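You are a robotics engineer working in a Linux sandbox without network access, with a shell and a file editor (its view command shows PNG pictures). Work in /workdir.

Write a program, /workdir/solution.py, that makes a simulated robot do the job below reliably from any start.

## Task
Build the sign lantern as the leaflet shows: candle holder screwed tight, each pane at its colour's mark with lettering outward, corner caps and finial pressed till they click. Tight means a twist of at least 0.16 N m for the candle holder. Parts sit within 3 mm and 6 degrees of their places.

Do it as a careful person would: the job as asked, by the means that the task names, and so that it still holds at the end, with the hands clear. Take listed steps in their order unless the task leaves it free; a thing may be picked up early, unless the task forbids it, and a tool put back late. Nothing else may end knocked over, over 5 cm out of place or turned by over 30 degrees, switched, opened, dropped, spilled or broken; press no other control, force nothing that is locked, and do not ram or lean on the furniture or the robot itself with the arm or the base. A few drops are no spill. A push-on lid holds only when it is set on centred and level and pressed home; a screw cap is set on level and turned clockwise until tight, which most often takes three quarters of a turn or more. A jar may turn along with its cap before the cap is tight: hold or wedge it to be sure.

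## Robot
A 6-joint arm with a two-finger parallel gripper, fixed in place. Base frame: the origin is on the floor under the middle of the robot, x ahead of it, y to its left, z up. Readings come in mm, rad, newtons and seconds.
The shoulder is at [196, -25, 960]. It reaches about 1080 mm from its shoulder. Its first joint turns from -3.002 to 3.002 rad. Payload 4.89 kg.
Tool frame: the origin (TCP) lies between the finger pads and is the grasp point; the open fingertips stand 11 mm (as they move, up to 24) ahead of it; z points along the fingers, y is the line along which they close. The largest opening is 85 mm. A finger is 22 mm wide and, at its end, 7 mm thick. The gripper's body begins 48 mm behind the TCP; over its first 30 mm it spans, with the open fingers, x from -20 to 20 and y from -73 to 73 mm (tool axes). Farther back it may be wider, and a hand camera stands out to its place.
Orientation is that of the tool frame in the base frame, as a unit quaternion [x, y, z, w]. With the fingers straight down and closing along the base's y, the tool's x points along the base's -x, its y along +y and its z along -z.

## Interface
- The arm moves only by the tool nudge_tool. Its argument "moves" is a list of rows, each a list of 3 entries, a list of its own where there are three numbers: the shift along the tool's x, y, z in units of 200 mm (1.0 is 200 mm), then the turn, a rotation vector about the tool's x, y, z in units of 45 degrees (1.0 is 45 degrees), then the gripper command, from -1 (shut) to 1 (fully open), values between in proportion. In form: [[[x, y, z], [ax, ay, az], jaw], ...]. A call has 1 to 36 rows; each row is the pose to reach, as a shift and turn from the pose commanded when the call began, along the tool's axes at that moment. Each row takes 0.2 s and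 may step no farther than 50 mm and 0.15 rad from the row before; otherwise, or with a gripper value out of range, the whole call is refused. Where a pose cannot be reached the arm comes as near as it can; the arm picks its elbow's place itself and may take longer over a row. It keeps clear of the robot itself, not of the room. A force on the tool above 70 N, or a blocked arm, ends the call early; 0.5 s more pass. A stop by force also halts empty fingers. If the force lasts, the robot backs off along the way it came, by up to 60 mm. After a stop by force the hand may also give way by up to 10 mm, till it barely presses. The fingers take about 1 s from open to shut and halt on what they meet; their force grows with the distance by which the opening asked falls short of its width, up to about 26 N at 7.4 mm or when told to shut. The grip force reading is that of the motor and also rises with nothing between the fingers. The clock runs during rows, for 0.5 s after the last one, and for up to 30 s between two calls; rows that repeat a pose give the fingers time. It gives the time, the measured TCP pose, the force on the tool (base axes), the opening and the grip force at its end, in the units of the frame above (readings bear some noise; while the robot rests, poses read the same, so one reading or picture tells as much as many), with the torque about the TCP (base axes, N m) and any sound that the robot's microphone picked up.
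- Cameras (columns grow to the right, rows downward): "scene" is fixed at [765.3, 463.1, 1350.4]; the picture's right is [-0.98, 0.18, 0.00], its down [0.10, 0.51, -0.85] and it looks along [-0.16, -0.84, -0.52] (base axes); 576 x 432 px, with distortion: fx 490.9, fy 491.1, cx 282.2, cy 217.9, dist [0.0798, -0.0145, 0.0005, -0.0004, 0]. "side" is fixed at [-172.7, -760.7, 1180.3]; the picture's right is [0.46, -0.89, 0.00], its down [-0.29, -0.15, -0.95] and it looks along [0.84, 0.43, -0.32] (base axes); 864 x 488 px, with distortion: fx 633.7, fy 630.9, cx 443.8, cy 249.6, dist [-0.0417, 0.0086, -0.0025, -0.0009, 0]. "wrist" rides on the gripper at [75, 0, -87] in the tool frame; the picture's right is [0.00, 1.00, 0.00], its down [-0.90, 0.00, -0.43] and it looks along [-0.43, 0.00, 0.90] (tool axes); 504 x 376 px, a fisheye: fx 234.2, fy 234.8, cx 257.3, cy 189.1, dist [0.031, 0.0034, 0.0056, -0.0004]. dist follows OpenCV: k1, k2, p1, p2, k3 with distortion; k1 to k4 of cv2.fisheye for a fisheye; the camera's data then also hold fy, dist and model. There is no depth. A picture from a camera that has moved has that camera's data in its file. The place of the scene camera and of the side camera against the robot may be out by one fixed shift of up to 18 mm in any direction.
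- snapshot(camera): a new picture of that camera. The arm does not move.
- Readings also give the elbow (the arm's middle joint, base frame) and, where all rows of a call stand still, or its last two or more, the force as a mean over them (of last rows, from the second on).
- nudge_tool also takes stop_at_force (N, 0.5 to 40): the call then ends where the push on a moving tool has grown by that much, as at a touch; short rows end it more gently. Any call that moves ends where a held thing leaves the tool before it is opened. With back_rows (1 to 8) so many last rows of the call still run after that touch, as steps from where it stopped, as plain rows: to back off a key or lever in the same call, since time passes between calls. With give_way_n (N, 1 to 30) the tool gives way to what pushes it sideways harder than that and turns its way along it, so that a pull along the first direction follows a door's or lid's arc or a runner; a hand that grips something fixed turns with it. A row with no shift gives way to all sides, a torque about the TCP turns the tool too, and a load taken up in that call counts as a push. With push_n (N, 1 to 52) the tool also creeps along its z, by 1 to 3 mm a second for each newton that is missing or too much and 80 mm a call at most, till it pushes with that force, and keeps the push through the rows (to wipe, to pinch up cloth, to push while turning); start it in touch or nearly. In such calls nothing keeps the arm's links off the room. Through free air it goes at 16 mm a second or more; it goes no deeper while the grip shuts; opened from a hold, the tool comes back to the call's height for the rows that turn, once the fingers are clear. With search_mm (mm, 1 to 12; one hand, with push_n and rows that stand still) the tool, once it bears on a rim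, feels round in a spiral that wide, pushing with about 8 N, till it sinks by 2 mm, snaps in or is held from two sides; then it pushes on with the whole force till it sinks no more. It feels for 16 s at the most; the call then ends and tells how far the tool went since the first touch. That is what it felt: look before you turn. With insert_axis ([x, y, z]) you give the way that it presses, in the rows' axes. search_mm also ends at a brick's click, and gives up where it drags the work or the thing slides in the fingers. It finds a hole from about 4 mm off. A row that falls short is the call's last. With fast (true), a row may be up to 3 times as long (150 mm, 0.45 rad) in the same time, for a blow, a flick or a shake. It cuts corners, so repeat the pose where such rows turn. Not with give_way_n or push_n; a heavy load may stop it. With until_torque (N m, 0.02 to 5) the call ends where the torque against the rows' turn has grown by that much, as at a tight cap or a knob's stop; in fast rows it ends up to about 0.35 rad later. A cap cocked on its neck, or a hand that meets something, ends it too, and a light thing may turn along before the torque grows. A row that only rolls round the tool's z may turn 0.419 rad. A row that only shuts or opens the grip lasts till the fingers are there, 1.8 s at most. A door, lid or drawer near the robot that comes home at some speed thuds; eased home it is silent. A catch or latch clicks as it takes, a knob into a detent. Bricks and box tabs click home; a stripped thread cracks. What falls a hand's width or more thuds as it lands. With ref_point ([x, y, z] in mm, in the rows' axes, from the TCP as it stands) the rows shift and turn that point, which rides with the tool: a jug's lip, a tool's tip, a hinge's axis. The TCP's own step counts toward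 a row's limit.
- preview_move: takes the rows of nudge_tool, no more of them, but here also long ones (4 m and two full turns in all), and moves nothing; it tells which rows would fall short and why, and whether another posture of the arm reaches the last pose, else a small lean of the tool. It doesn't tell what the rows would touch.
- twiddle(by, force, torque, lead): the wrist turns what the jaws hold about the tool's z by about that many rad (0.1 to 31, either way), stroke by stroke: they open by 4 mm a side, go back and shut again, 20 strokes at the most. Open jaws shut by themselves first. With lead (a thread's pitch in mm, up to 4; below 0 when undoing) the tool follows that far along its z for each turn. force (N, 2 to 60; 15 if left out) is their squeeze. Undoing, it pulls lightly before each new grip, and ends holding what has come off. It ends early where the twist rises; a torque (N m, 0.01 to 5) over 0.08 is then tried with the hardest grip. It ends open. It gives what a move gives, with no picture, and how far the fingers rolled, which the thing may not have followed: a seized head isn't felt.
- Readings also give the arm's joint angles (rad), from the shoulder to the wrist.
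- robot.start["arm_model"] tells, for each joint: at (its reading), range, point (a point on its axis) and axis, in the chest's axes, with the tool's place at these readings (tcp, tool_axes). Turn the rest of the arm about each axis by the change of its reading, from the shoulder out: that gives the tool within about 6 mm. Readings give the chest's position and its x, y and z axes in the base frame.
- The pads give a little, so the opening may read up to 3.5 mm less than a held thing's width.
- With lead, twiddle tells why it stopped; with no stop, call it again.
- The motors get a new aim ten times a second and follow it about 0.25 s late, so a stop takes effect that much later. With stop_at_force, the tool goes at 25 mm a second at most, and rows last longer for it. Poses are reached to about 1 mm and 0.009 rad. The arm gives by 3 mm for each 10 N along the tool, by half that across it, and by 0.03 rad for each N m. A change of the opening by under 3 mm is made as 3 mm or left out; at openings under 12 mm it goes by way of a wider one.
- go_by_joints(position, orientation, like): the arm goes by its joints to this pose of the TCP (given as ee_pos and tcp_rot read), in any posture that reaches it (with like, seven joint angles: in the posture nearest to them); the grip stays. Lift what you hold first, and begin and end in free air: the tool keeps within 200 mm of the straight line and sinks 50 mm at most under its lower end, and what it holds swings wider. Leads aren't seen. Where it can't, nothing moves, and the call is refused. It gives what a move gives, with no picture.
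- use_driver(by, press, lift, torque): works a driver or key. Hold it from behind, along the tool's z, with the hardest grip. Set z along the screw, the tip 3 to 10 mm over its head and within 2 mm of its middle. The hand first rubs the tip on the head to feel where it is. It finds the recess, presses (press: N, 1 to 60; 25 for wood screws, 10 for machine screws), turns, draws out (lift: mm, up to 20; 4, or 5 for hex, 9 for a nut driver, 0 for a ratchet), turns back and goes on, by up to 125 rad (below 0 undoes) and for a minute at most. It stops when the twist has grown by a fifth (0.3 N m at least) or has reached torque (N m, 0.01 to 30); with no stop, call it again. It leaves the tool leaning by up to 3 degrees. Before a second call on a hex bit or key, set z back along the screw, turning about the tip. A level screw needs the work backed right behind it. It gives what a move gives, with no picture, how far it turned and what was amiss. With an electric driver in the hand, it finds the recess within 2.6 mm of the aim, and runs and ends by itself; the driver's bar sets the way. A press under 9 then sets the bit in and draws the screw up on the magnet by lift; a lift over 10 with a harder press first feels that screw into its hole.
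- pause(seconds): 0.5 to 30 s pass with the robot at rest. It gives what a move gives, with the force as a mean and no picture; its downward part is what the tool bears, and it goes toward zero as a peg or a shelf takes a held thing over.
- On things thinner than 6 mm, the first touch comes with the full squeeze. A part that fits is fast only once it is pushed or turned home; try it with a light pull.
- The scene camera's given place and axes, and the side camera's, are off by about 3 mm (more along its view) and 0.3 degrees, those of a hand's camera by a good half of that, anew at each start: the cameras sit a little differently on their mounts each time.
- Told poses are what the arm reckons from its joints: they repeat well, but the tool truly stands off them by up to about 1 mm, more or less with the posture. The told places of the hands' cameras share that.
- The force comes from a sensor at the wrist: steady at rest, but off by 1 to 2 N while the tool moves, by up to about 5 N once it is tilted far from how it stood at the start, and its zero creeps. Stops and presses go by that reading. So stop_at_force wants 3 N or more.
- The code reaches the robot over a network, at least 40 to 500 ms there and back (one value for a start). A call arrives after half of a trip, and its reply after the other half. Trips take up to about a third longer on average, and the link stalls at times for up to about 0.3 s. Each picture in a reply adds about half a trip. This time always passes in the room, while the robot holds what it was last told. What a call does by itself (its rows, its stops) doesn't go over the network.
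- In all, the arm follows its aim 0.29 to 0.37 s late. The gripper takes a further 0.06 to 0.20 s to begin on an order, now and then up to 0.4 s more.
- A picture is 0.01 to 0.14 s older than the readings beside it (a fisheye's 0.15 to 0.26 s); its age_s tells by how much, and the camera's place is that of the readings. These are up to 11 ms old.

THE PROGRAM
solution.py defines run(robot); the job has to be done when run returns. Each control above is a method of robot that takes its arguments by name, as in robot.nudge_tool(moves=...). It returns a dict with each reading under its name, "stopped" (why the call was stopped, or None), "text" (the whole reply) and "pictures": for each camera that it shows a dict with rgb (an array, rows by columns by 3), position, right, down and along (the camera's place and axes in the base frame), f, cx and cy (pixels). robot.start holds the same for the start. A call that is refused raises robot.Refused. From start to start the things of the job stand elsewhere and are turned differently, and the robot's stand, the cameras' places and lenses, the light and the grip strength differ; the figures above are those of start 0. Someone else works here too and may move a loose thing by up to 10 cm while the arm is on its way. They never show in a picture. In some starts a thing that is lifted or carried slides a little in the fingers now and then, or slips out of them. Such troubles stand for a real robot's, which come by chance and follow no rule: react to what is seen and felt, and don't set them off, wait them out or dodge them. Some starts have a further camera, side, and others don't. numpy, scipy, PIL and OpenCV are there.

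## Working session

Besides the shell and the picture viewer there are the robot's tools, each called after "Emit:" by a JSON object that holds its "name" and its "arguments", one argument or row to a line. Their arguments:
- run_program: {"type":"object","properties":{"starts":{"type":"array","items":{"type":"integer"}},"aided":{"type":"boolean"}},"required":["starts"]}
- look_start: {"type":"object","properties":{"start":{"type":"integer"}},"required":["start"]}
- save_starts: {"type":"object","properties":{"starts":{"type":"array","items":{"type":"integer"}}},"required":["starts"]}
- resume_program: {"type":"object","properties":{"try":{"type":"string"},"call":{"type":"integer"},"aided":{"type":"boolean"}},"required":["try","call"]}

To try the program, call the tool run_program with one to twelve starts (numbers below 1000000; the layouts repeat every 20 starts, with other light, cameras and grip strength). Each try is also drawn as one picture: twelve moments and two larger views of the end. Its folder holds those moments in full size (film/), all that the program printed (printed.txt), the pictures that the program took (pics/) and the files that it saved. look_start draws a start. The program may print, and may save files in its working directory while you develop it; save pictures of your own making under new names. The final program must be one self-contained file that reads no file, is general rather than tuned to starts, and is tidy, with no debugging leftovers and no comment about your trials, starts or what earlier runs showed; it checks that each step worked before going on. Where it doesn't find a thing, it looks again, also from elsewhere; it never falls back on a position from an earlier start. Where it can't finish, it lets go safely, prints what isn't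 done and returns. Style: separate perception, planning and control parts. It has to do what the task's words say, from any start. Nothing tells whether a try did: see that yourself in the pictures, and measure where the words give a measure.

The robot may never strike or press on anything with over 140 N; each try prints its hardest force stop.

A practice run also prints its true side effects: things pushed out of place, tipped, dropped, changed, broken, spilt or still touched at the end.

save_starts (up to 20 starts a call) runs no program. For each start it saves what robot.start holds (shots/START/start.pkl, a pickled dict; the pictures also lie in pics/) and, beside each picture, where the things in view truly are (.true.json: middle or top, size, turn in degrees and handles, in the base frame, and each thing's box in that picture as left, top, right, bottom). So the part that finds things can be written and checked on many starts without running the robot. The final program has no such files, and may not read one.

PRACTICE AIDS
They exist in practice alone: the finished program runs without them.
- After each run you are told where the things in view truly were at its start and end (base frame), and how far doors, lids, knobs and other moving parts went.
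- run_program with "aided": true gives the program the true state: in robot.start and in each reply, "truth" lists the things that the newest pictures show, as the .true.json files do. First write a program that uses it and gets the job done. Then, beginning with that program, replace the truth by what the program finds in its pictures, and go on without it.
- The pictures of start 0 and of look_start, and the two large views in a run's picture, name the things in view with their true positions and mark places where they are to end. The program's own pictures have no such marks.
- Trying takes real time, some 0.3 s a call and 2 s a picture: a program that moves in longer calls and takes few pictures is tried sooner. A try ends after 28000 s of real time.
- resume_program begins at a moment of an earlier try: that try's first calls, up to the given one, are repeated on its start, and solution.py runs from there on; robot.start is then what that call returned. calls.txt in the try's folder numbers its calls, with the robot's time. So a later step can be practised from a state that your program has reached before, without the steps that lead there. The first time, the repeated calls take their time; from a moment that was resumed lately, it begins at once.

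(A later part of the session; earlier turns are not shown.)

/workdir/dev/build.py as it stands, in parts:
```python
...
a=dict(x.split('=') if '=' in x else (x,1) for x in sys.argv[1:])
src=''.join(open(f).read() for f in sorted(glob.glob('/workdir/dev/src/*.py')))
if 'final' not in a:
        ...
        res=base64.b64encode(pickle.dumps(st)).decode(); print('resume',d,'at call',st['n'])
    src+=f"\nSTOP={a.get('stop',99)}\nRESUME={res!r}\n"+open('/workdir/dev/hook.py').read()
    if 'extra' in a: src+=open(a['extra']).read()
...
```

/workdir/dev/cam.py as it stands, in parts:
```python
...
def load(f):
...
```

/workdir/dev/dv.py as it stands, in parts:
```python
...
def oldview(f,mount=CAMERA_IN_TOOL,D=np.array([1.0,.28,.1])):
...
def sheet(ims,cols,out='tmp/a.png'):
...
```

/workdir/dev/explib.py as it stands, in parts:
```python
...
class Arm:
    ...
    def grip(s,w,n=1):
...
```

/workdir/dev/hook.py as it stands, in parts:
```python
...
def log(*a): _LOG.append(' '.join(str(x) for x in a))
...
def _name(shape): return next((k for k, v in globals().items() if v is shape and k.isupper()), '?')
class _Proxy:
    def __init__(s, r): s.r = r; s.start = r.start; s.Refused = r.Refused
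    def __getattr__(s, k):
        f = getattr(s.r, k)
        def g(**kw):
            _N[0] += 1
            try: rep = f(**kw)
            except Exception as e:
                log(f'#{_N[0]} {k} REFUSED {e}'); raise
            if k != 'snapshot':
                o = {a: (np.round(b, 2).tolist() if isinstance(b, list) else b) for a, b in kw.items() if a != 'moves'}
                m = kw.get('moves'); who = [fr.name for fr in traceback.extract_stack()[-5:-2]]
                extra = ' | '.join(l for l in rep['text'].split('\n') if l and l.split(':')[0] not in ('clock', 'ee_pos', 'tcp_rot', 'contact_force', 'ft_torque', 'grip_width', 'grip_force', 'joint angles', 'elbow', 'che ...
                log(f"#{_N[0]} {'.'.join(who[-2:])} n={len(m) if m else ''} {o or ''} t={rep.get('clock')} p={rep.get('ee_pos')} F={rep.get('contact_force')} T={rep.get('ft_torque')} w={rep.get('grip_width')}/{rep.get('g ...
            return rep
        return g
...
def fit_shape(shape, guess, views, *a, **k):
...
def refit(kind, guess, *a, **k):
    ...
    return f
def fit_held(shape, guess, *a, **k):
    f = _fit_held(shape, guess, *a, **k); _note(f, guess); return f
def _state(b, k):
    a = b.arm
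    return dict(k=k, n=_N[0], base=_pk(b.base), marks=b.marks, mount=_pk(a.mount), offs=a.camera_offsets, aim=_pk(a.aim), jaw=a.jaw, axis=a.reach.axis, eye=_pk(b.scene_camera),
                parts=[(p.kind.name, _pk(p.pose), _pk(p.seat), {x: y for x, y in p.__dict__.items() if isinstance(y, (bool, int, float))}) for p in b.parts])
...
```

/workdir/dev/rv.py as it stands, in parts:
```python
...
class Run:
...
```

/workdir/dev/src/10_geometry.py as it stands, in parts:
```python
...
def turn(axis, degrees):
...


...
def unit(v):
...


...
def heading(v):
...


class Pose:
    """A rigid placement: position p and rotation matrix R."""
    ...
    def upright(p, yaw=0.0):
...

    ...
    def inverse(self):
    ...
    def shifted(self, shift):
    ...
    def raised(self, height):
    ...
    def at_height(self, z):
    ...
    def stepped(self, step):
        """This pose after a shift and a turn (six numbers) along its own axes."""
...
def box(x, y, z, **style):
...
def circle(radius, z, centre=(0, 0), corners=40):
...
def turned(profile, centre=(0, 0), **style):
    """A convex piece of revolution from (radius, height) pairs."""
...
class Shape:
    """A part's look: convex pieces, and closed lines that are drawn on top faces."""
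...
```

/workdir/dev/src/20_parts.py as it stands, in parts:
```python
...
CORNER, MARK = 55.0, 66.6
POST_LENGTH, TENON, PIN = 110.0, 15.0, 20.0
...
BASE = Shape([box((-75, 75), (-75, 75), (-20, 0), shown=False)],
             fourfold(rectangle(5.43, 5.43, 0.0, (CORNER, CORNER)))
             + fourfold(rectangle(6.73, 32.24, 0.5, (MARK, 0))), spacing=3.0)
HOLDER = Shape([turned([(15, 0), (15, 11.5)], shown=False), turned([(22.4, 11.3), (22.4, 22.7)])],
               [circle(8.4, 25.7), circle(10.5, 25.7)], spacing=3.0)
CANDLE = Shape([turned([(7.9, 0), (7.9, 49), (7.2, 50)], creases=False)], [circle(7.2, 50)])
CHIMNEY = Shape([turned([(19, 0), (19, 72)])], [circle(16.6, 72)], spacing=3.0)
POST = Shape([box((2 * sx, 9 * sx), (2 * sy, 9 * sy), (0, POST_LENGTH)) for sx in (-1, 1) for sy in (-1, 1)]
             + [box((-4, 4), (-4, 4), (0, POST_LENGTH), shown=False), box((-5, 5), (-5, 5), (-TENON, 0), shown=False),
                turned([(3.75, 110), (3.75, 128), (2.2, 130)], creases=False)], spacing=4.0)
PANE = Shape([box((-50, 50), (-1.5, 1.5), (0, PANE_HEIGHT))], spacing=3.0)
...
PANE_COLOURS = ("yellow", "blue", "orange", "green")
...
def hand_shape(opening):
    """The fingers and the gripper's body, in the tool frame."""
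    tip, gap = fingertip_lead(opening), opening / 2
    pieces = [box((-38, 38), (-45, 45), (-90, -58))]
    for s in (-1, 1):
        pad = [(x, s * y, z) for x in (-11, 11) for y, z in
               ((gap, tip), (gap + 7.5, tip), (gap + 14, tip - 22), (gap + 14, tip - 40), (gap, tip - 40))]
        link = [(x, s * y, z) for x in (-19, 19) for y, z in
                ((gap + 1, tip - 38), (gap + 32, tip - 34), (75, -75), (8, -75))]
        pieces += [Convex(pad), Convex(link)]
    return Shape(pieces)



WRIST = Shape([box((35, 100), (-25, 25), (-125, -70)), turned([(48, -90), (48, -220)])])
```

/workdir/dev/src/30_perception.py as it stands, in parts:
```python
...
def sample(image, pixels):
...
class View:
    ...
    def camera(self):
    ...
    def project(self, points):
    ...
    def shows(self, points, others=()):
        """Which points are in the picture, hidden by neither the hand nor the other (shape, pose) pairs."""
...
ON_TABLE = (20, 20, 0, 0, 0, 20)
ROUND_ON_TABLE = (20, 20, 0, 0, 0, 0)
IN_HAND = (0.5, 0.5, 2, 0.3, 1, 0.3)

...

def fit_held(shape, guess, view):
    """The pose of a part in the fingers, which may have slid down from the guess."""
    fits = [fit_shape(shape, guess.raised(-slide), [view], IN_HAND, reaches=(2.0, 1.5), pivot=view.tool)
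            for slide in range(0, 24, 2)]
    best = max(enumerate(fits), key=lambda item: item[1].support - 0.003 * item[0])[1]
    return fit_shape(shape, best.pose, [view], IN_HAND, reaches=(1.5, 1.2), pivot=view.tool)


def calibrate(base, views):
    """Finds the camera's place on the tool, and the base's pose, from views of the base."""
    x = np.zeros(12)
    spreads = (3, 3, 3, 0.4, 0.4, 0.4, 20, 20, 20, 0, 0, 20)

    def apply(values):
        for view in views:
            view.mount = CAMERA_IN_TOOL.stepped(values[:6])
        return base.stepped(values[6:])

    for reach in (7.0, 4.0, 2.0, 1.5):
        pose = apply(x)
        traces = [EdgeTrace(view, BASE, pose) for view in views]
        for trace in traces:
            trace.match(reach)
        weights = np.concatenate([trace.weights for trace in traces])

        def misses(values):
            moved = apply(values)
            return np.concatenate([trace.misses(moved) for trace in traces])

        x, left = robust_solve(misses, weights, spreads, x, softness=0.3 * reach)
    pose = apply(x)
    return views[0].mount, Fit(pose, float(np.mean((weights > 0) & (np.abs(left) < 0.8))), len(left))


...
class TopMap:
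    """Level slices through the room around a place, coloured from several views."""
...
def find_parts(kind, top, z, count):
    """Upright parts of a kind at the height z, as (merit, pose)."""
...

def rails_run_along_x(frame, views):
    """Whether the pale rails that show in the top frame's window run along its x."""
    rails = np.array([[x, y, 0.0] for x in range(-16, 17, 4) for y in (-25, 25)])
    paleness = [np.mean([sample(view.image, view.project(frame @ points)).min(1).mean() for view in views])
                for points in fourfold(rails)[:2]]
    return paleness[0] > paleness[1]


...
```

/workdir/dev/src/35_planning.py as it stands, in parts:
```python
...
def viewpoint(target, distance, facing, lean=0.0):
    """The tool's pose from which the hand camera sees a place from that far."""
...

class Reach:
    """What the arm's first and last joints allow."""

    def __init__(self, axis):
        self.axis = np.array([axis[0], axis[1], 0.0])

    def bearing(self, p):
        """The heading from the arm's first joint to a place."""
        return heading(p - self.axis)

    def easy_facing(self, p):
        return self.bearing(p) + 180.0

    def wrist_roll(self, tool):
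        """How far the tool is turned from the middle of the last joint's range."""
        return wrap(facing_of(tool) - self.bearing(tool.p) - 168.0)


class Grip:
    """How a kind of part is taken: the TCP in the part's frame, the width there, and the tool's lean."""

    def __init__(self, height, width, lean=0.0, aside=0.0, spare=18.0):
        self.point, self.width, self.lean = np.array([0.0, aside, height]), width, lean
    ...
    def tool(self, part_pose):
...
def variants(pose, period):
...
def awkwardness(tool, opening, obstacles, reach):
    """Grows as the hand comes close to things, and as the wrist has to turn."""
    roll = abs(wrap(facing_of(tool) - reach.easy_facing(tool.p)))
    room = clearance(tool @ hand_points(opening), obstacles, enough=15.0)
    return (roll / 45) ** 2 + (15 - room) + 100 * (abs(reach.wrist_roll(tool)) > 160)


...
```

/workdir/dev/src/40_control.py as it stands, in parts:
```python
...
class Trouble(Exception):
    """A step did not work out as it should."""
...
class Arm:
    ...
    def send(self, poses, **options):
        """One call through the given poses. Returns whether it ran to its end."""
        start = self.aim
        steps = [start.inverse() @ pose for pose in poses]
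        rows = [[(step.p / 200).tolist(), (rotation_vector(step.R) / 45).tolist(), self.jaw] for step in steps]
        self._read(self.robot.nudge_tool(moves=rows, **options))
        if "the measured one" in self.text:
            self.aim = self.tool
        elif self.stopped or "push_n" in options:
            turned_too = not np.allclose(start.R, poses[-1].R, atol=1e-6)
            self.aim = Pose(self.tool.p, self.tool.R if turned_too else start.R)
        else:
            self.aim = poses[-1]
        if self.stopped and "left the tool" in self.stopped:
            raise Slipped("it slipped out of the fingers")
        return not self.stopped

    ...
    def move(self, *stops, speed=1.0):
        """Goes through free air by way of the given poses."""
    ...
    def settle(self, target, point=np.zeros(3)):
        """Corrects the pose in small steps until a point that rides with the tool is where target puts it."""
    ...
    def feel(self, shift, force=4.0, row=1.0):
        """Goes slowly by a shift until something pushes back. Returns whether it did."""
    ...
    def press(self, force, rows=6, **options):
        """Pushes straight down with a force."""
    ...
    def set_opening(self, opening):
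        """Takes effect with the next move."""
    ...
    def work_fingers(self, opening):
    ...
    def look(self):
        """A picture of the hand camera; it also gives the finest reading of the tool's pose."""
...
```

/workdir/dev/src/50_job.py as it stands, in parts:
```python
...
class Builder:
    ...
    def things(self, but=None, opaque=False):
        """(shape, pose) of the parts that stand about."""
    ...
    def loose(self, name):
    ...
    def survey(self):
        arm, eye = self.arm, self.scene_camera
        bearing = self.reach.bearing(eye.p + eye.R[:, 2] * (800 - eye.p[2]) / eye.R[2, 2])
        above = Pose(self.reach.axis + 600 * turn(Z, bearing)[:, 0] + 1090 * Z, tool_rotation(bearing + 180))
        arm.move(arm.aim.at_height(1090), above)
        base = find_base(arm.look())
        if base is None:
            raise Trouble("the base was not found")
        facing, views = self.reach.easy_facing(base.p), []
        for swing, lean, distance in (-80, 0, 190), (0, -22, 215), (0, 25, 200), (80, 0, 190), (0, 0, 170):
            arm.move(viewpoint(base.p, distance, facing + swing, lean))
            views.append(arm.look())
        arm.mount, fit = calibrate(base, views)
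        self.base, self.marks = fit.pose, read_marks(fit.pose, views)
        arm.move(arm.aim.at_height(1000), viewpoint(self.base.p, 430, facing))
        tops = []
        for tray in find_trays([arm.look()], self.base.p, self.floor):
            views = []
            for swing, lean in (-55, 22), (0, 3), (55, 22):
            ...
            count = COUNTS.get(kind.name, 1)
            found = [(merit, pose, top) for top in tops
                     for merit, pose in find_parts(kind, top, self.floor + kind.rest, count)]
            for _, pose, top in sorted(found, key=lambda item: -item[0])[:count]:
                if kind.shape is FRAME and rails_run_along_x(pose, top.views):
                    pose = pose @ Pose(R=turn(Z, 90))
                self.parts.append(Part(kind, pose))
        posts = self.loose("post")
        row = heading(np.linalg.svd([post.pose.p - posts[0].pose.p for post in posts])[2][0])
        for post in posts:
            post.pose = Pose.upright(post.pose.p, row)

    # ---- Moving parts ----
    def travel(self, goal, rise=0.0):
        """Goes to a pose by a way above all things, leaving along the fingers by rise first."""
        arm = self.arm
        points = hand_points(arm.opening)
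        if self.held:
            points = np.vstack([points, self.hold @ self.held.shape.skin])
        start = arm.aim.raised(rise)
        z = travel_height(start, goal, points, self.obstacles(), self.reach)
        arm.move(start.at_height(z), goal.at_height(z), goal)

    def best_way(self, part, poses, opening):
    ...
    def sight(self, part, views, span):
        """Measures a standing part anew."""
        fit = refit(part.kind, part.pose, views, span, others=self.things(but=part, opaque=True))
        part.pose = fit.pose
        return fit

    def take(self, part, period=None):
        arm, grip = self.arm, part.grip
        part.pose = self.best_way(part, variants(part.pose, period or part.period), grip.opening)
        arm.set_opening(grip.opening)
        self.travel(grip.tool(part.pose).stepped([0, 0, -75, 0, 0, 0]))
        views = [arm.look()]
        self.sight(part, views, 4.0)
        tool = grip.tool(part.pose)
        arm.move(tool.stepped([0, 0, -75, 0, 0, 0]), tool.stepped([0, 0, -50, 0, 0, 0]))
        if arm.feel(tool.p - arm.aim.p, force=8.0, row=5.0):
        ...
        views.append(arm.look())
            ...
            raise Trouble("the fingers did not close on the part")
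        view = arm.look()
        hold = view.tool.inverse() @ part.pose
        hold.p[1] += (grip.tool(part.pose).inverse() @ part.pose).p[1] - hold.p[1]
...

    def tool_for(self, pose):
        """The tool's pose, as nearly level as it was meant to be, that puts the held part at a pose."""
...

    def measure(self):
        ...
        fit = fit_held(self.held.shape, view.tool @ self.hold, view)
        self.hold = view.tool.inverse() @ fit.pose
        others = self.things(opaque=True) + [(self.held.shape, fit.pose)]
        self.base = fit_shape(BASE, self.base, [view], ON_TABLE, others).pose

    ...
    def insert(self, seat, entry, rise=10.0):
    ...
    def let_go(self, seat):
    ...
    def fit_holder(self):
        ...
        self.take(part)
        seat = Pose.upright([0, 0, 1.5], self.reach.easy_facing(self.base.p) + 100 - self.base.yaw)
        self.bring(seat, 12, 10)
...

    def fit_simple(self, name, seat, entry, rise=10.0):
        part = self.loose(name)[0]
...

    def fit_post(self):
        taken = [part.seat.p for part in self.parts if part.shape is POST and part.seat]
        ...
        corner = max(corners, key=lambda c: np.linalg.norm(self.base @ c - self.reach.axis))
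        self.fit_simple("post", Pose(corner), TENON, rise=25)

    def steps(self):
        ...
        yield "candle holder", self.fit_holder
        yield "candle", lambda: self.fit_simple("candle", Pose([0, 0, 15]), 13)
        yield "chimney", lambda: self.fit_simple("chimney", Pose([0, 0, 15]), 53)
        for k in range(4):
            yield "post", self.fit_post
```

View /workdir/tmp/a.png

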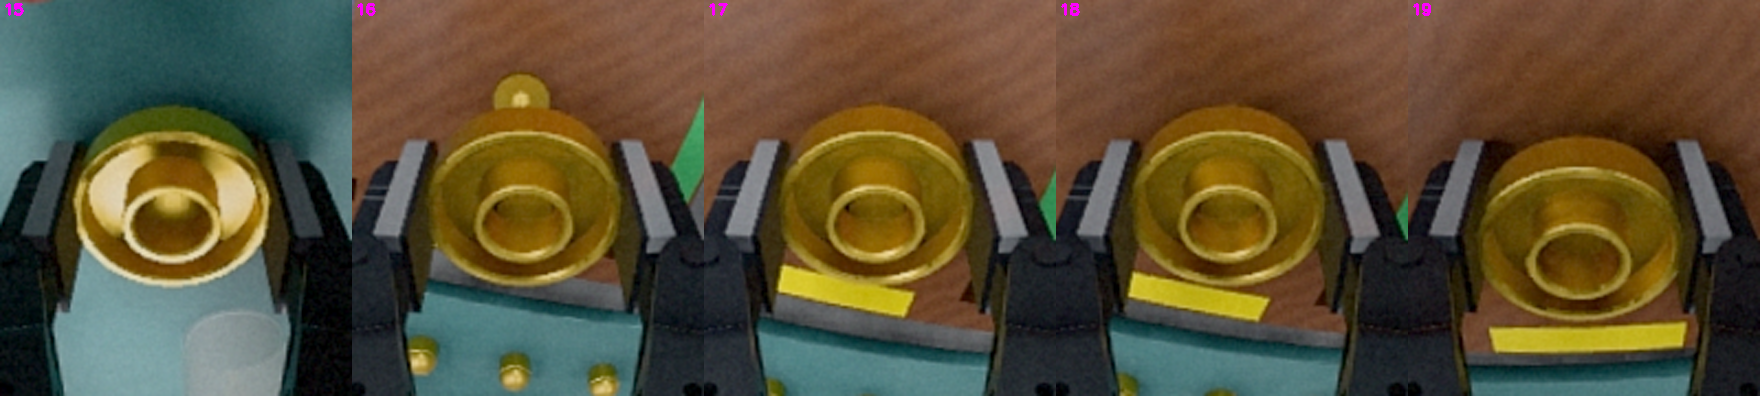

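```bash
cd /workdir && cat > dev/c1.py <<'E'
import sys; sys.path.insert(0,'dev')
from rv import *
r=Run('009_start21')
P=Pose.upright([431.8,-590.5,733.4]); hold=r[15].tool.inverse()@Pose.upright([431.8,-590.3,733.4])
items=[(r[13],P),(r[14],P)]+[(r[k],r[k].tool@hold) for k in (15,16,17,18)]
# contrast map over (radius, height), near half / far half
ims=[]
for v,p in items:
    e=unit((p.inverse()@v.camera.p)[:2]); a0=np.arctan2(e[1],e[0])
    rs=np.arange(5,25,.1); rows=[]
    for z in (22.7,25.7):
        a=a0+np.radians(np.arange(0,360,1.5))
        pts=np.stack([rs[None]*np.cos(a)[:,None],rs[None]*np.sin(a)[:,None],np.full((len(a),len(rs)),z)],-1)
        im=sample(v.image,v.project(p@pts))[...,::-1].astype(np.uint8).copy()
        for rr in range(6,25,2): im[:6,int(round((rr-5)*10))]=255
        for rr in (10,20): im[:14,int(round((rr-5)*10))]=(255,0,255)
        rows.append(cv2.resize(im,None,fx=1.5,fy=1.5))
    ims.append(np.vstack(rows))
sheet(ims,6)
E
python dev/c1.py
```

```text
(no output)
```

View /workdir/tmp/a.png

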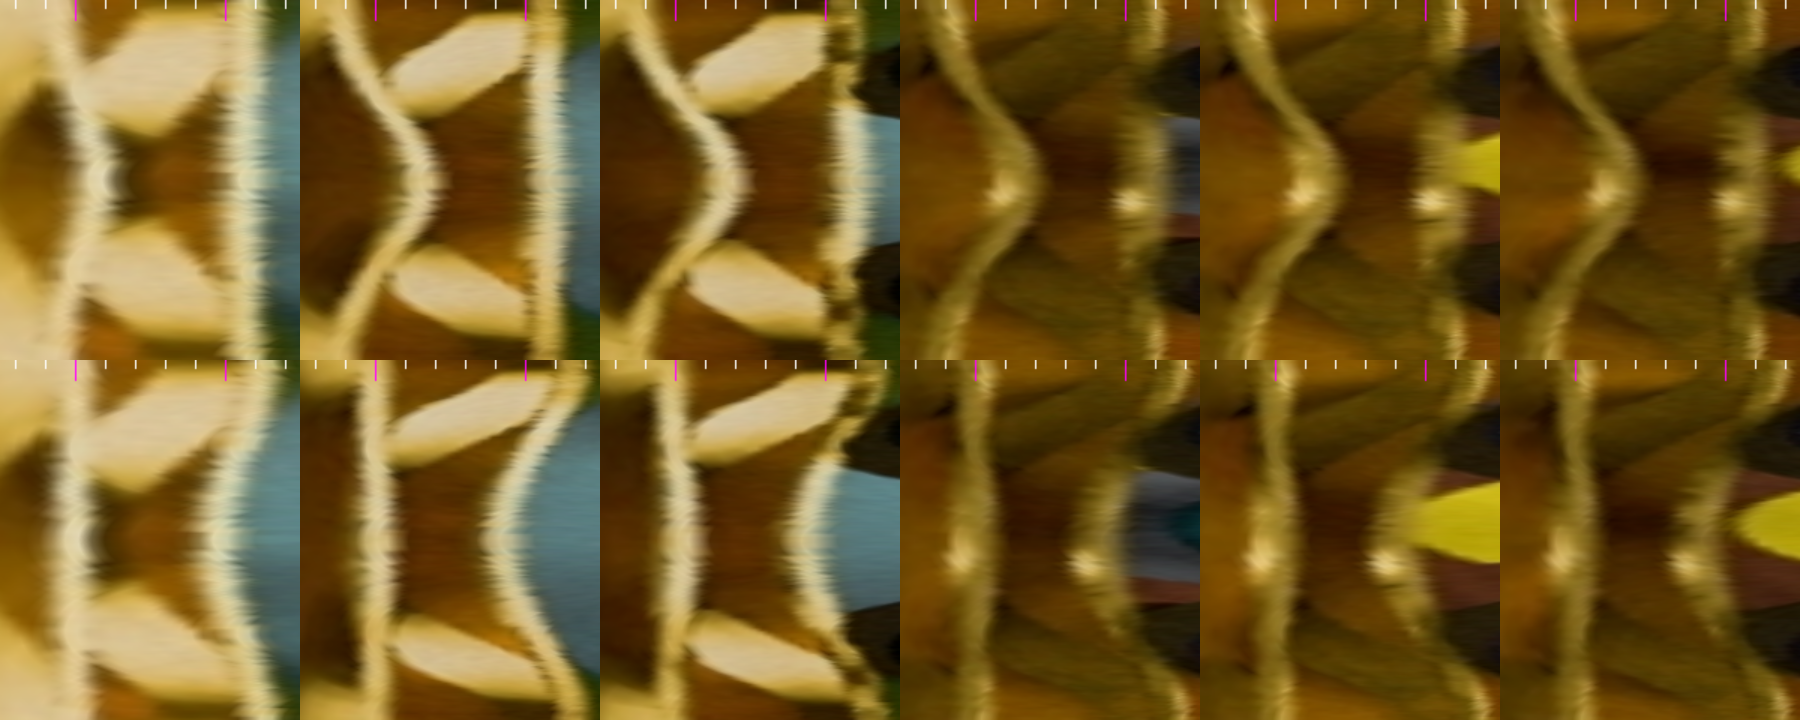

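```bash
cd /workdir && python - <<'E'
def sub(p,a,b,cnt=1):
    s=open(p).read(); assert a in s,(p,a); open(p,'w').write(s.replace(a,b))
def cut(p,a,b,new):
    s=open(p).read(); i=s.index(a); j=s.index(b,i) if b else len(s); open(p,'w').write(s[:i]+new+s[j:])
P='dev/src/20_parts.py'
cut(P,'HOLDER = Shape','CANDLE = ','''HOLDER = Shape([turned([(15, 0), (15, 11.5)], shown=False), turned([(22.5, 11.3), (22.5, 22.9)])],
               [circle(20.3, 22.9), circle(8.9, 26), circle(11, 26)], spacing=3.0)
''')
cut(P,'        link = [','        pieces +=','''        link = [(x, s * y, z) for x in (-19, 19) for y, z in
                ((gap + 1, tip - 38), (gap + 16, tip - 35), (gap + 32, tip - 46), (62 + 0.3 * gap, -72), (8, -75))]
''')
P='dev/src/30_perception.py'
cut(P,'def fit_held(','def calibrate(','''def fit_held(shape, guess, view):
    """The pose of a part in the fingers, which may have slid along its own z from the guess."""
    fits = [fit_shape(shape, guess.raised(-slide), [view], SLIDING, reaches=(2.0, 1.2)) for slide in range(0, 24, 2)]
    return max(fits, key=lambda fit: fit.support - 0.004 * np.linalg.norm(fit.pose.p - guess.p))


''')
sub(P,'IN_HAND = (0.5, 0.5, 2, 0.3, 1, 0.3)','SLIDING = (0, 0, 10, 0, 0, 0)')
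P='dev/src/35_planning.py'
cut(P,'class Reach:','    def bearing','''class Reach:
    """What the arm's length and its last joint allow."""

    ARM, WRIST_OFFSET, HAND = 817.0, 100.0, 242.0

    def __init__(self, axis):
        self.axis = np.array([axis[0], axis[1], 0.0])
        self.shoulder = np.array(axis, float)

    def spare(self, tool):
        """By how much the arm could stretch farther."""
        wrist = tool.p - self.HAND * tool.R[:, 2]
        offset = unit(np.cross(tool.R[:, 2], np.cross(Z, wrist - self.axis)))
        return self.ARM - np.linalg.norm(wrist - self.WRIST_OFFSET * offset - self.shoulder)

    def drawn_in(self, tool, spare=12.0):
        """The pose, drawn towards the robot as far as it takes to reach it."""
        while self.spare(tool) < spare:
            tool = tool.shifted(-3 * unit((tool.p - self.axis) * [1, 1, 0]))
        return tool

''')
sub(P,'''    return (roll / 45) ** 2 + (15 - room) + 100 * (abs(reach.wrist_roll(tool)) > 160)''',
'''    barred = abs(reach.wrist_roll(tool)) > 160 or reach.spare(tool.raised(30)) < 0
    return (roll / 45) ** 2 + (15 - room) + 100 * barred''')
P='dev/src/40_control.py'
sub(P,'''        if "the measured one" in self.text:
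''','''        if "out of reach" in self.text:
            self.aim, self.stopped = self.tool, "out of reach"
        elif "the measured one" in self.text:
''')
P='dev/src/50_job.py'
sub(P,'''        row = heading(np.linalg.svd([post.pose.p - posts[0].pose.p for post in posts])[2][0])
        for post in posts:
            post.pose = Pose.upright(post.pose.p, row)
''','''        views = [view for top in tops for view in top.views if np.linalg.norm(view.camera.p - posts[0].pose.p) < 520]
        for _ in range(2):
            places = np.array([post.pose.p for post in posts])
            row = heading(np.linalg.svd(places - places.mean(0))[2][0])
            for post in posts:
                post.pose = Pose.upright(post.pose.p, row)
                self.sight(post, views, 6.0)
''')
sub(P,'''        arm.move(start.at_height(z), goal.at_height(z), goal)''','''        arm.move(start, self.reach.drawn_in(start.at_height(z)), self.reach.drawn_in(goal.at_height(z)), goal)''')
sub(P,'''        fit = refit(part.kind, part.pose, views, span, others=self.things(but=part, opaque=True))
        part.pose = fit.pose
''','''        fit = refit(part.kind, part.pose, views, span, others=self.things(but=part, opaque=True))
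        part.pose = Pose(fit.pose.p, part.pose.R) if part.shape is POST else fit.pose
''')
cut(P,'        view = arm.look()\n        hold = ','    def tool_for','''        arm.look()
        meant = grip.tool(part.pose).inverse() @ part.pose
        self.held, self.hold = part, arm.tool.inverse() @ part.pose
        self.hold.p[1] = meant.p[1]

''')
sub(P,'''        self.hold = view.tool.inverse() @ fit.pose
''','''        if np.linalg.norm(fit.pose.p - (view.tool @ self.hold).p) > 1.5:
            self.hold = view.tool.inverse() @ fit.pose
''')
cut(P,'        seat = Pose.upright([0, 0, 1.5]','    def fit_simple','''        seat = Pose.upright([0, 0, 6], self.reach.easy_facing(self.base.p) + 100 - self.base.yaw)
        self.insert(seat, 8)
        arm.look()
        for stroke in range(4):
            arm.move(arm.aim.raised(-4))
            for k in range(5):
                start = arm.aim
                ended = not arm.send([start.stepped([0, 0, 0, 0, 0, 4 * j]) for j in range(1, 11)], until_torque=0.25)
                if ended:
                    break
            if ended:
                break
            arm.move(arm.aim.raised(3.5))
            arm.work_fingers(60)
            arm.move(arm.aim @ Pose(R=turn(Z, -200)))
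            arm.work_fingers(0)
        arm.look()
        self.let_go(seat.at_height(4.5))

''')
sub(P,'Pose([0, 0, 15]), 13)','Pose([0, 0, 18.5]), 12)'); sub(P,'Pose([0, 0, 15]), 53)','Pose([0, 0, 18.5]), 53)')
sub(P,'''        self.fit_simple("post", Pose(corner), TENON, rise=25)
''','''        self.fit_simple("post", Pose(corner), TENON, rise=30)
''')
P='dev/hook.py'
sub(P,"""p={rep.get('ee_pos')} F=""","""p={rep.get('ee_pos')} r={_rr(rep)} F=""")
sub(P,"'chest position', 'chest axes'))","'chest position', 'chest axes', \"joints allow a turn about the tool's z of\"))")
sub(P,"class _Proxy:","""def _rr(rep):
    R = Rotation.from_quat(rep['tcp_rot']).as_matrix(); return f"{heading(R[:, 1]) + 90:.1f}/{np.degrees(np.arcsin(R[0, 2])):.1f},{np.degrees(np.arcsin(R[1, 2])):.1f}"
class _Proxy:""")
sub(P,"{extra[:330]}","{extra.replace('the force on the tool changed by as much as was asked', 'force').replace('; the commanded pose now lies on the row', '@').split('@')[0][:330]}")
E
python dev/build.py
```

```text
(no output)
```

Emit:
{"name": "run_program", "arguments": {
  "starts": [21]
}}

```text
start 21: the program ran to its end; ended at 76 s after 33 calls; force stops 0; side effects: none; picture: runs/010_start21/film.png
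truly, at the start (base frame, mm): sign lantern base middle [542.0, -452.0, 751.0], turned -138.0 degrees; sign candle middle [383.0, -544.0, 759.0], turned -134.0 degrees; glass chimney middle [490.0, -646.0, 770.0], turned -134.0 degrees; lantern post middle [850.0, -269.0, 807.0], turned -137.0 degrees; lantern post middle [805.0, -311.0, 807.0], turned -137.0 degrees; lantern post middle [759.0, -353.0, 807.0], turned -137.0 degrees; lantern post middle [714.0, -395.0, 807.0], turned -137.0 degrees; green lantern pane middle [341.0, -702.0, 788.0], turned -134.0 degrees; orange lantern pane middle [403.0, -761.0, 788.0], turned -134.0 degrees; blue lantern pane middle [310.0, -672.0, 788.0], turned -134.0 degrees; yellow lantern pane middle [372.0, -732.0, 788.0], turned -134.0 degrees; lantern top frame middle [705.0, -183.0, 747.0], turned -137.0 degrees; lantern roof middle [251.0, -616.0, 765.0], turned -134.0 degrees; candle holder middle [432.0, -590.0, 747.0], turned -134.0 degrees; corner cap middle [571.0, -229.0, 743.0], turned -137.0 degrees; corner cap middle [606.0, -267.0, 743.0], turned -137.0 degrees
truly, at the end (base frame, mm): sign lantern base middle [542.0, -452.0, 751.0], turned -138.0 degrees; sign candle middle [383.0, -544.0, 759.0], turned -134.0 degrees; glass chimney middle [490.0, -646.0, 770.0], turned -134.0 degrees; lantern post middle [850.0, -269.0, 807.0], turned -137.0 degrees; lantern post middle [805.0, -311.0, 807.0], turned -137.0 degrees; lantern post middle [759.0, -353.0, 807.0], turned -137.0 degrees; lantern post middle [714.0, -395.0, 807.0], turned -137.0 degrees; green lantern pane middle [341.0, -702.0, 788.0], turned -134.0 degrees; orange lantern pane middle [403.0, -761.0, 788.0], turned -134.0 degrees; blue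 lantern pane middle [310.0, -672.0, 788.0], turned -134.0 degrees; yellow lantern pane middle [372.0, -732.0, 788.0], turned -134.0 degrees; lantern top frame middle [705.0, -183.0, 747.0], turned -137.0 degrees; lantern roof middle [251.0, -616.0, 765.0], turned -134.0 degrees; candle holder middle [439.0, -683.0, 747.0], turned -132.0 degrees; corner cap middle [571.0, -229.0, 743.0], turned -137.0 degrees; corner cap middle [606.0, -267.0, 743.0], turned -137.0 degrees
0 survey done 26 50s
Traceback (most recent call last):
  File "solution.py", line 1182, in run
    log(f'==== {k} {name}'); t = time.time(); step()
                                              ~~~~^^
  File "solution.py", line 1069, in fit_holder
    self.take(part)
    ~~~~~~~~~^^^^^^
  File "solution.py", line 1017, in take
    raise Trouble("the fingers did not close on the part")
<run_path>.Trouble: the fingers did not close on the part
```

```bash
cd /workdir && sed -n '/^mount/,$p' runs/010_start21/log.txt | grep -v '^   [a-z]' | cut -c1-250 | head -24; grep '^   post' runs/010_start21/log.txt; python dev/rv.py 010_start21 3 504 f13 f14 f12
```

```text
mount [ 75.1  -0.1 -84.4] base [ 542.1 -451.9  757.4] yaw -48.6 tilt 0.0
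==== 1 candle holder
#27 travel.move n=26  t=66.2 p=[430.7, -591.1, 835.8] r=119.9/0.0,0.0 F=[-0.4, -0.3, -0.1] T=[0.01, -0.06, 0.04] w=63.3/0.0 
#28 LOOK 13 run.fit_holder.take [ 430.7 -591.   835.9]
    fit HOLDER [ 431.4 -590.4  733.4] yaw 120.0 tilt 0.0 sup 0.83/179 d=[0.12, 0.47, 0.0] r=[ 0.  0. -0.]
#29 take.move n=9  t=68.8 p=[430.5, -590.6, 810.2] r=119.9/0.0,0.0 F=[0.1, 0.2, 0.7] T=[-0.05, -0.02, 0.03] w=63.3/0.0 
#30 take.feel n=10 {'stop_at_force': 8.0} t=71.5 p=[430.8, -591.0, 761.0] r=119.9/0.0,0.0 F=[0.2, -0.2, 0.2] T=[0.04, 0.02, 0.0] w=63.3/0.0 
#31 LOOK 14 run.fit_holder.take [ 430.8 -590.9  761.3]
    fit HOLDER [ 431.4 -590.4  733.4] yaw 120.0 tilt 0.0 sup 0.42/360 d=[-0.0, -0.0, 0.0] r=[0. 0. 0.]
#32 settle.move n=5  t=73.5 p=[431.8, -590.9, 760.1] r=119.9/0.0,0.0 F=[-0.4, -0.3, 0.5] T=[0.04, -0.06, 0.0] w=63.3/0.1 
#33 take.work_fingers n=3  t=75.6 p=[431.8, -590.9, 760.1] r=119.9/0.0,0.0 F=[-0.4, -0.5, 0.2] T=[0.08, -0.07, 0.0] w=0.0/22.5 mean force: [-0.52, -0.41, 0.29]
Traceback (most recent call last):
  File "solution.py", line 1182, in run
    log(f'==== {k} {name}'); t = time.time(); step()
                                              ~~~~^^
  File "solution.py", line 1069, in fit_holder
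    self.take(part)
    ~~~~~~~~~^^^^^^
  File "solution.py", line 1017, in take
    raise Trouble("the fingers did not close on the part")
<run_path>.Trouble: the fingers did not close on the part

   post [ 850.2 -269.2  749.4] yaw -137.5 tilt 0.0
   post [ 712.9 -395.   749.4] yaw -137.5 tilt 0.0
   post [ 804.3 -311.3  749.4] yaw -137.5 tilt 0.0
   post [ 758.7 -353.1  749.4] yaw -137.5 tilt 0.0
```

View /workdir/tmp/a.png

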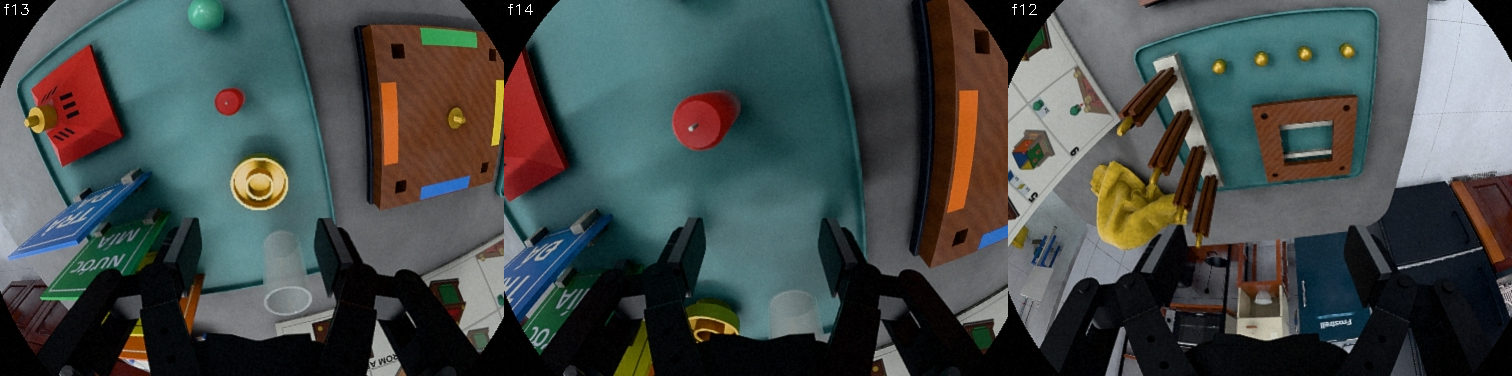

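```bash
cd /workdir
ls runs/004_start0/*.pkl | xargs -n1 basename | tr '\n' ' '; cat > dev/p1.py <<'E'
import sys; sys.path.insert(0,'dev')
from m5 import *
import json
T=json.load(open('shots/0/pics/000_scene.true.json'))['things']
ims=[]
for c in PANE_COLOURS:
    t=[t for t in T if t['name'].startswith(c)][0]; P=Pose.upright([*t['centre'][:2],733.5],t['yaw'])
    best=[]
    for f in sorted(glob.glob('runs/004_start0/*.pkl')):
        try: v=oldview(f,mount)
        except Exception: continue
        e=P.inverse()@v.camera.p
        if v.shows(P@np.array([[0,0,80.],[40,0,100],[-40,0,100]])).all() and np.linalg.norm(e)<450: best.append((e[1]/np.linalg.norm(e-[0,0,54]),f,v))
    best.sort(key=lambda b:b[0])
    for s,f,v in best[:2]+best[-2:]:
        xs,zs=np.meshgrid(np.arange(-55,55,.5)*-np.sign(s),np.arange(113,-5,-.5))
        im=sample(v.image,v.project(P@np.stack([xs,0*xs,zs],-1)))[...,::-1].astype(np.uint8).copy()
        cv2.putText(im,f'{s:.2f} '+os.path.basename(f),(3,12),0,.4,(255,0,255),1); ims.append(im)
sheet(ims,8)
E
python dev/p1.py
```

```text
base0.pkl base1.pkl base2.pkl candle.pkl caps.pkl chim.pkl frame.pkl holder.pkl leaf0.pkl leaf1.pkl leaf2.pkl leaf3.pkl leaf4.pkl over.pkl panes.pkl posts.pkl posts2.pkl roof.pkl 0.08813691139221191 [ 76.44   1.76 -89.31] [ 657.66 -365.04  757.25] yaw -130.05 tilt 0.00 0.9852941176470589
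```

View /workdir/tmp/a.png

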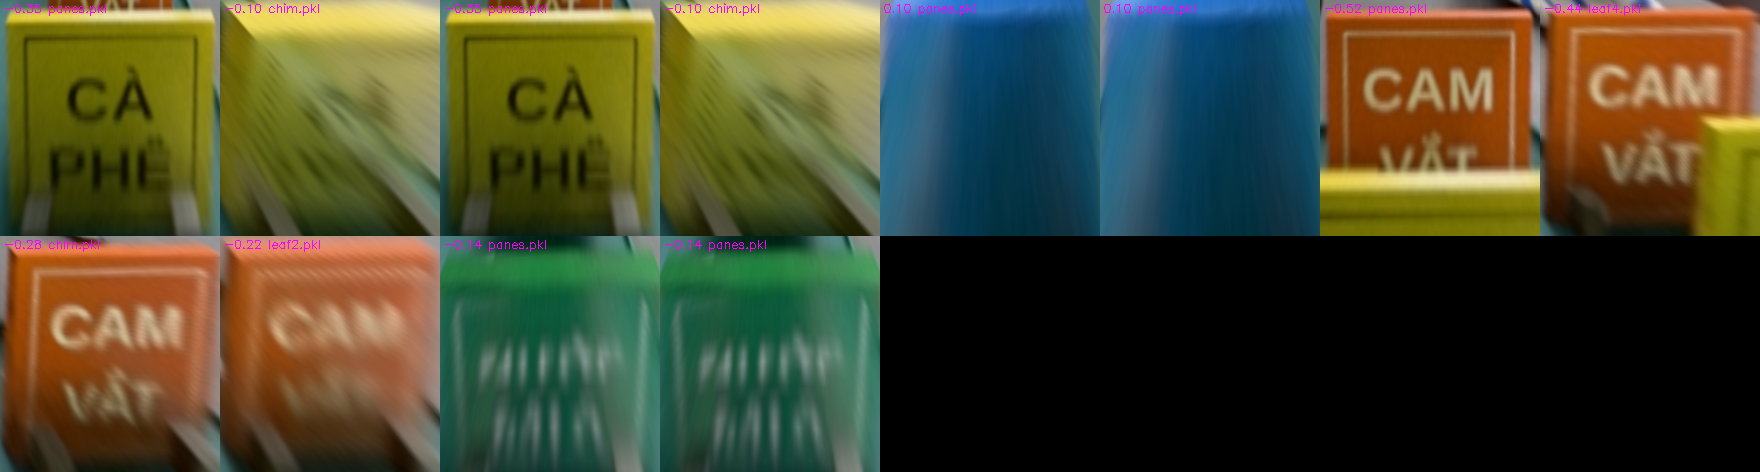

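```bash
cd /workdir && cat > dev/ed.py <<'E'
def sub(p,a,b):
    p='/workdir/dev/'+p; s=open(p).read(); assert a in s,(p,a); open(p,'w').write(s.replace(a,b))
def cut(p,a,b,new):
    p='/workdir/dev/'+p; s=open(p).read(); i=s.index(a); j=s.index(b,i) if b else len(s); open(p,'w').write(s[:i]+new+s[j:])
G,K,P,L,C,J='src/10_geometry.py','src/20_parts.py','src/30_perception.py','src/35_planning.py','src/40_control.py','src/50_job.py'
E
python - <<'E'
import sys; sys.path.insert(0,'dev')
from ed import *
sub(K,"pieces = [box((-38, 38), (-45, 45), (-90, -58))]","pieces = [box((-21, 21), (-45, 45), (-80, -54))]")
sub(K,"turned([(48, -90), (48, -220)])","turned([(42, -78), (48, -120), (48, -220)])")
sub(P,'def rails_run_along_x','''def lettering_contrast(pane, view):
    """How much the brightness varies in the middle of the face of a pane that the view shows."""
    x, z = np.meshgrid(np.arange(-36, 36, 1.0), np.arange(56, 82, 1.0))
    face = np.log(sample(view.image, view.project(pane @ np.stack([x, 0 * x, z], -1))).mean(2) + 10)
    return float(np.std(cv2.blur(face, (3, 3)) - cv2.blur(face, (21, 1))))


def rails_run_along_x''')
cut(J,'    def take(self','    def fit_post','''    def search_for(self, part):
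        """Looks for a part around the place where it was last seen."""
        views = []
        for swing, lean in (-60, 20), (0, 0), (60, 20):
            facing = self.reach.easy_facing(part.pose.p) + swing
            self.travel(self.reach.drawn_in(viewpoint(part.pose.p, 300, facing, lean)))
            views.append(self.arm.look())
        top = TopMap(views, part.pose.p, 170, cell=2.0)
        others = [pose.p for shape, pose in self.things(but=part) if shape is part.shape and shape is not PANE]
        found = [(merit, pose) for merit, pose in find_parts(part.kind, top, self.floor + part.kind.rest, len(others) + 1)
                 if all(np.linalg.norm(pose.p - p) > 12 for p in others)]
        if not found:
            raise Trouble(f"the {part.kind.name} was not found")
        part.pose = max(found, key=lambda item: item[0])[1]

    def try_to_take(self, part, ways):
        arm, grip = self.arm, part.grip
        part.pose = self.best_way(part, ways(part.pose), grip.opening)
        hover = grip.tool(part.pose).stepped([0, 0, -75, 0, 0, 0])
        arm.set_opening(grip.opening)
        if part.shape is PANE:
            side = np.sign(hover.R[:, 1] @ (self.reach.axis - hover.p))
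            self.travel(hover.stepped([0, 65 * side, 0, 0, 0, 0]))
        else:
            self.travel(hover)
        views = [arm.look()]
        if self.sight(part, views, 4.0).support < 0.4:
            return False
        if part.shape is PANE:
            seen = np.sign((part.pose.inverse() @ views[0].camera.p)[1])
            part.lettered = float(seen if lettering_contrast(part.pose, views[0]) > 0.05 else -seen)
        tool = grip.tool(part.pose)
        hover = tool.stepped([0, 0, -75, 0, 0, 0])
        arm.move(hover, tool.stepped([0, 0, -50, 0, 0, 0]))
        if not arm.feel(tool.p - arm.aim.p, force=8.0, row=5.0):
            views.append(arm.look())
            if refit(part.kind, part.pose, views[1:], 1.5).support > 0.35:
                self.sight(part, views, 1.5)
                arm.settle(grip.tool(part.pose))
                arm.work_fingers(0)
                if abs(arm.opening - grip.width) < 2.5:
                    arm.look()
                    self.held, self.hold = part, arm.tool.inverse() @ part.pose
                    self.hold.p[1] = (grip.tool(part.pose).inverse() @ part.pose).p[1]
                    return True
                arm.work_fingers(grip.opening)
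        arm.move(hover)
        return False

    def take(self, part, ways=None):
        for _ in range(4):
            if self.try_to_take(part, ways or (lambda pose: variants(pose, part.period))):
                return
            self.search_for(part)
        raise Trouble(f"the {part.kind.name} could not be taken")

    def tool_for(self, pose):
        """The tool's pose that puts the held part at a pose."""
        return pose @ self.hold.inverse()

    def pose_of(self, anchor):
        return self.base @ anchor.seat if anchor else self.base

    def measure(self, anchor):
        """Looks at the held part, at the base, and at the fitted part on which it is to go."""
        view = self.arm.look()
        fit = fit_held(self.held.shape, view.tool @ self.hold, view)
        if np.linalg.norm(fit.pose.p - (view.tool @ self.hold).p) > 1.5 and self.held.shape is not PANE:
            self.hold = view.tool.inverse() @ fit.pose
        held = [(self.held.shape, view.tool @ self.hold)]
        self.base = fit_shape(BASE, self.base, [view], ON_TABLE, self.things(opaque=True) + held).pose
        if anchor:
            others = self.things(but=anchor, opaque=True) + held
            anchor.seat = self.base.inverse() @ fit_shape(anchor.shape, self.pose_of(anchor), [view], ON_TABLE, others).pose

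    def insert(self, seat, entry, anchor=None, rise=10.0):
        arm = self.arm

        def above(height):
            return self.tool_for((self.pose_of(anchor) @ seat).raised(height))

        def gap():
            return arm.tool.p[2] - above(0).p[2]

        self.travel(above(entry + 25), rise)
        self.measure(anchor)
        arm.move(above(entry + 5))
        self.measure(anchor)
        arm.settle(above(entry + 5), self.hold.p)
        arm.feel(-Z * (gap() + 6))
        if gap() > 2.5:
            arm.look()
            arm.press(12, search_mm=3)
        return gap()

    def let_go(self, seat):
        arm, part = self.arm, self.held
        arm.work_fingers(part.grip.width + 14)
        part.seat, self.held = seat, None
        arm.move(arm.aim.stepped([0, 0, -55, 0, 0, 0]))

    def choose_seat(self, part, seat, anchor=None):
        origin = self.pose_of(anchor)
        return origin.inverse() @ self.best_way(part, variants(origin @ seat, part.period), part.grip.opening)

    def fitted(self, name):
        return [part for part in self.parts if part.kind.name == name and part.seat]

    # ---- The steps of the leaflet ----

    def fit_holder(self):
        arm = self.arm
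        part = self.loose("candle holder")[0]
        self.take(part)
        seat = Pose.upright([0, 0, 6], self.reach.easy_facing(self.base.p) + 100 - self.base.yaw)
        self.insert(seat, 8)
        arm.look()
        for stroke in range(4):
            arm.move(arm.aim.raised(-4))
            for k in range(5):
                start = arm.aim
                ended = not arm.send([start.stepped([0, 0, 0, 0, 0, 4 * j]) for j in range(1, 11)], until_torque=0.25)
                if ended:
                    break
            if ended:
                break
            arm.move(arm.aim.raised(3.5))
            arm.work_fingers(60)
            arm.move(arm.aim @ Pose(R=turn(Z, -200)))
            arm.work_fingers(0)
        arm.look()
        self.let_go(seat.at_height(4.5))

    def fit_simple(self, name, seat, entry, anchor=None, rise=10.0, press=0.0, ways=None):
        part = self.loose(name)[0]
        self.take(part, ways)
        seat = self.choose_seat(part, seat, anchor)
        gap = self.insert(seat, entry, anchor, rise)
        if press:
            self.arm.press(press)
        self.arm.look()
        if gap > 12:
            raise Trouble("not seated")
        self.let_go(anchor.seat @ seat if anchor else seat)

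    def fit_pane(self, colour):
        part = self.loose(f"{colour} pane")[0]
        self.take(part)
        side = Pose(R=turn(Z, 90 * self.marks[colour]))
        seat = side @ Pose.upright([CORNER, 0, 0], -90 * part.lettered)
        gap = self.insert(seat, POST_LENGTH + PIN, rise=30)
        self.arm.look()
        if gap > 30:
            raise Trouble("not seated")
        self.let_go(seat)

    def fit_cap(self):
        taken = [part.seat.p for part in self.fitted("corner cap")]
        post = [post for post in self.fitted("post") if all(np.linalg.norm((post.seat.p - p)[:2]) > 20 for p in taken)][0]
        self.fit_simple("corner cap", post.seat.raised(120), 10, press=25)

''')
sub(J,'''            yield "post", self.fit_post
''','''            yield "post", self.fit_post
        for colour in PANE_COLOURS:
            yield f"{colour} pane", functools.partial(self.fit_pane, colour)
        yield "top frame", lambda: self.fit_simple("top frame", Pose([0, 0, 110]), 20, ways=lambda pose: variants(pose, 180))
        for k in range(4):
            yield "corner cap", self.fit_cap
        yield "roof", lambda: self.fit_simple("roof", Pose([0, 0, 1.5]), 9, anchor=self.fitted("top frame")[0])
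        yield "finial", lambda: self.fit_simple("finial", Pose([0, 0, 53]), 10, anchor=self.fitted("roof")[0], press=25)
''')
sub('hook.py','def _state(b, k):','''_lc = lettering_contrast
def lettering_contrast(*a):
    c = _lc(*a); log('    lettering', round(c, 3)); return c
def _state(b, k):''')
E
python dev/build.py
```

```text
(no output)
```

Emit:
{"name": "run_program", "arguments": {
  "starts": [21]
}}

```text
start 21: the program ran to its end; ended at 406 s after 188 calls; force stops 0; side effects: sign pane yellow is still touched; picture: runs/011_start21/film.png
truly, at the start (base frame, mm): sign lantern base middle [542.0, -452.0, 751.0], turned -138.0 degrees; sign candle middle [383.0, -544.0, 759.0], turned -134.0 degrees; glass chimney middle [490.0, -646.0, 770.0], turned -134.0 degrees; lantern post middle [850.0, -269.0, 807.0], turned -137.0 degrees; lantern post middle [805.0, -311.0, 807.0], turned -137.0 degrees; lantern post middle [759.0, -353.0, 807.0], turned -137.0 degrees; lantern post middle [714.0, -395.0, 807.0], turned -137.0 degrees; green lantern pane middle [341.0, -702.0, 788.0], turned -134.0 degrees; orange lantern pane middle [403.0, -761.0, 788.0], turned -134.0 degrees; blue lantern pane middle [310.0, -672.0, 788.0], turned -134.0 degrees; yellow lantern pane middle [372.0, -732.0, 788.0], turned -134.0 degrees; lantern top frame middle [705.0, -183.0, 747.0], turned -137.0 degrees; lantern roof middle [251.0, -616.0, 765.0], turned -134.0 degrees; candle holder middle [432.0, -590.0, 747.0], turned -134.0 degrees; corner cap middle [571.0, -229.0, 743.0], turned -137.0 degrees; corner cap middle [606.0, -267.0, 743.0], turned -137.0 degrees
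truly, at the end (base frame, mm): sign lantern base middle [542.0, -452.0, 751.0], turned -138.0 degrees; sign candle middle [541.0, -452.0, 801.0], turned -122.0 degrees; glass chimney middle [542.0, -452.0, 812.0], turned -122.0 degrees; lantern post middle [537.0, -529.0, 816.0], turned -138.0 degrees; lantern post middle [464.0, -447.0, 816.0], turned -138.0 degrees; lantern post middle [546.0, -374.0, 816.0], turned 132.0 degrees; lantern post middle [619.0, -456.0, 816.0], turned 132.0 degrees; green lantern pane middle [341.0, -702.0, 788.0], turned -134.0 degrees; orange lantern pane middle [403.0, -761.0, 788.0], turned -134.0 degrees; blue lantern pane middle [310.0, -672.0, 788.0], turned -134.0 degrees; yellow lantern pane middle [579.0, -421.0, 967.0], turned 134.0 degrees; lantern top frame middle [705.0, -183.0, 747.0], turned -137.0 degrees; lantern roof middle [251.0, -616.0, 765.0], turned -134.0 degrees; candle holder middle [542.0, -452.0, 775.0], turned -97.0 degrees; corner cap middle [571.0, -229.0, 743.0], turned -137.0 degrees; corner cap middle [606.0, -267.0, 743.0], turned -137.0 degrees
0 survey done 26 51s
1 candle holder done 86 131s
2 candle done 101 25s
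3 chimney done 117 36s
4 post done 133 36s
5 post done 149 31s
6 post done 164 31s
7 post done 179 37s
n fit_pane
    gap = self.insert(seat, POST_LENGTH + PIN, rise=30)
  File "solution.py", line 1092, in insert
    self.travel(above(entry + 25), rise)
    ~~~~~~~~~~~^^^^^^^^^^^^^^^^^^^^^^^^^
  File "solution.py", line 996, in travel
    arm.move(start, self.reach.drawn_in(start.at_height(z)), self.reach.drawn_in(goal.at_height(z)), goal)
    ~~~~~~~~^^^^^^^^^^^^^^^^^^^^^^^^^^^^^^^^^^^^^^^^^^^^^^^^^^^^^^^^^^^^^^^^^^^^^^^^^^^^^^^^^^^^^^^^^^^^^^
  File "solution.py", line 866, in move
    raise Trouble(f"the arm was stopped: {self.stopped}")
<run_path>.Trouble: the arm was stopped: out of reach
```

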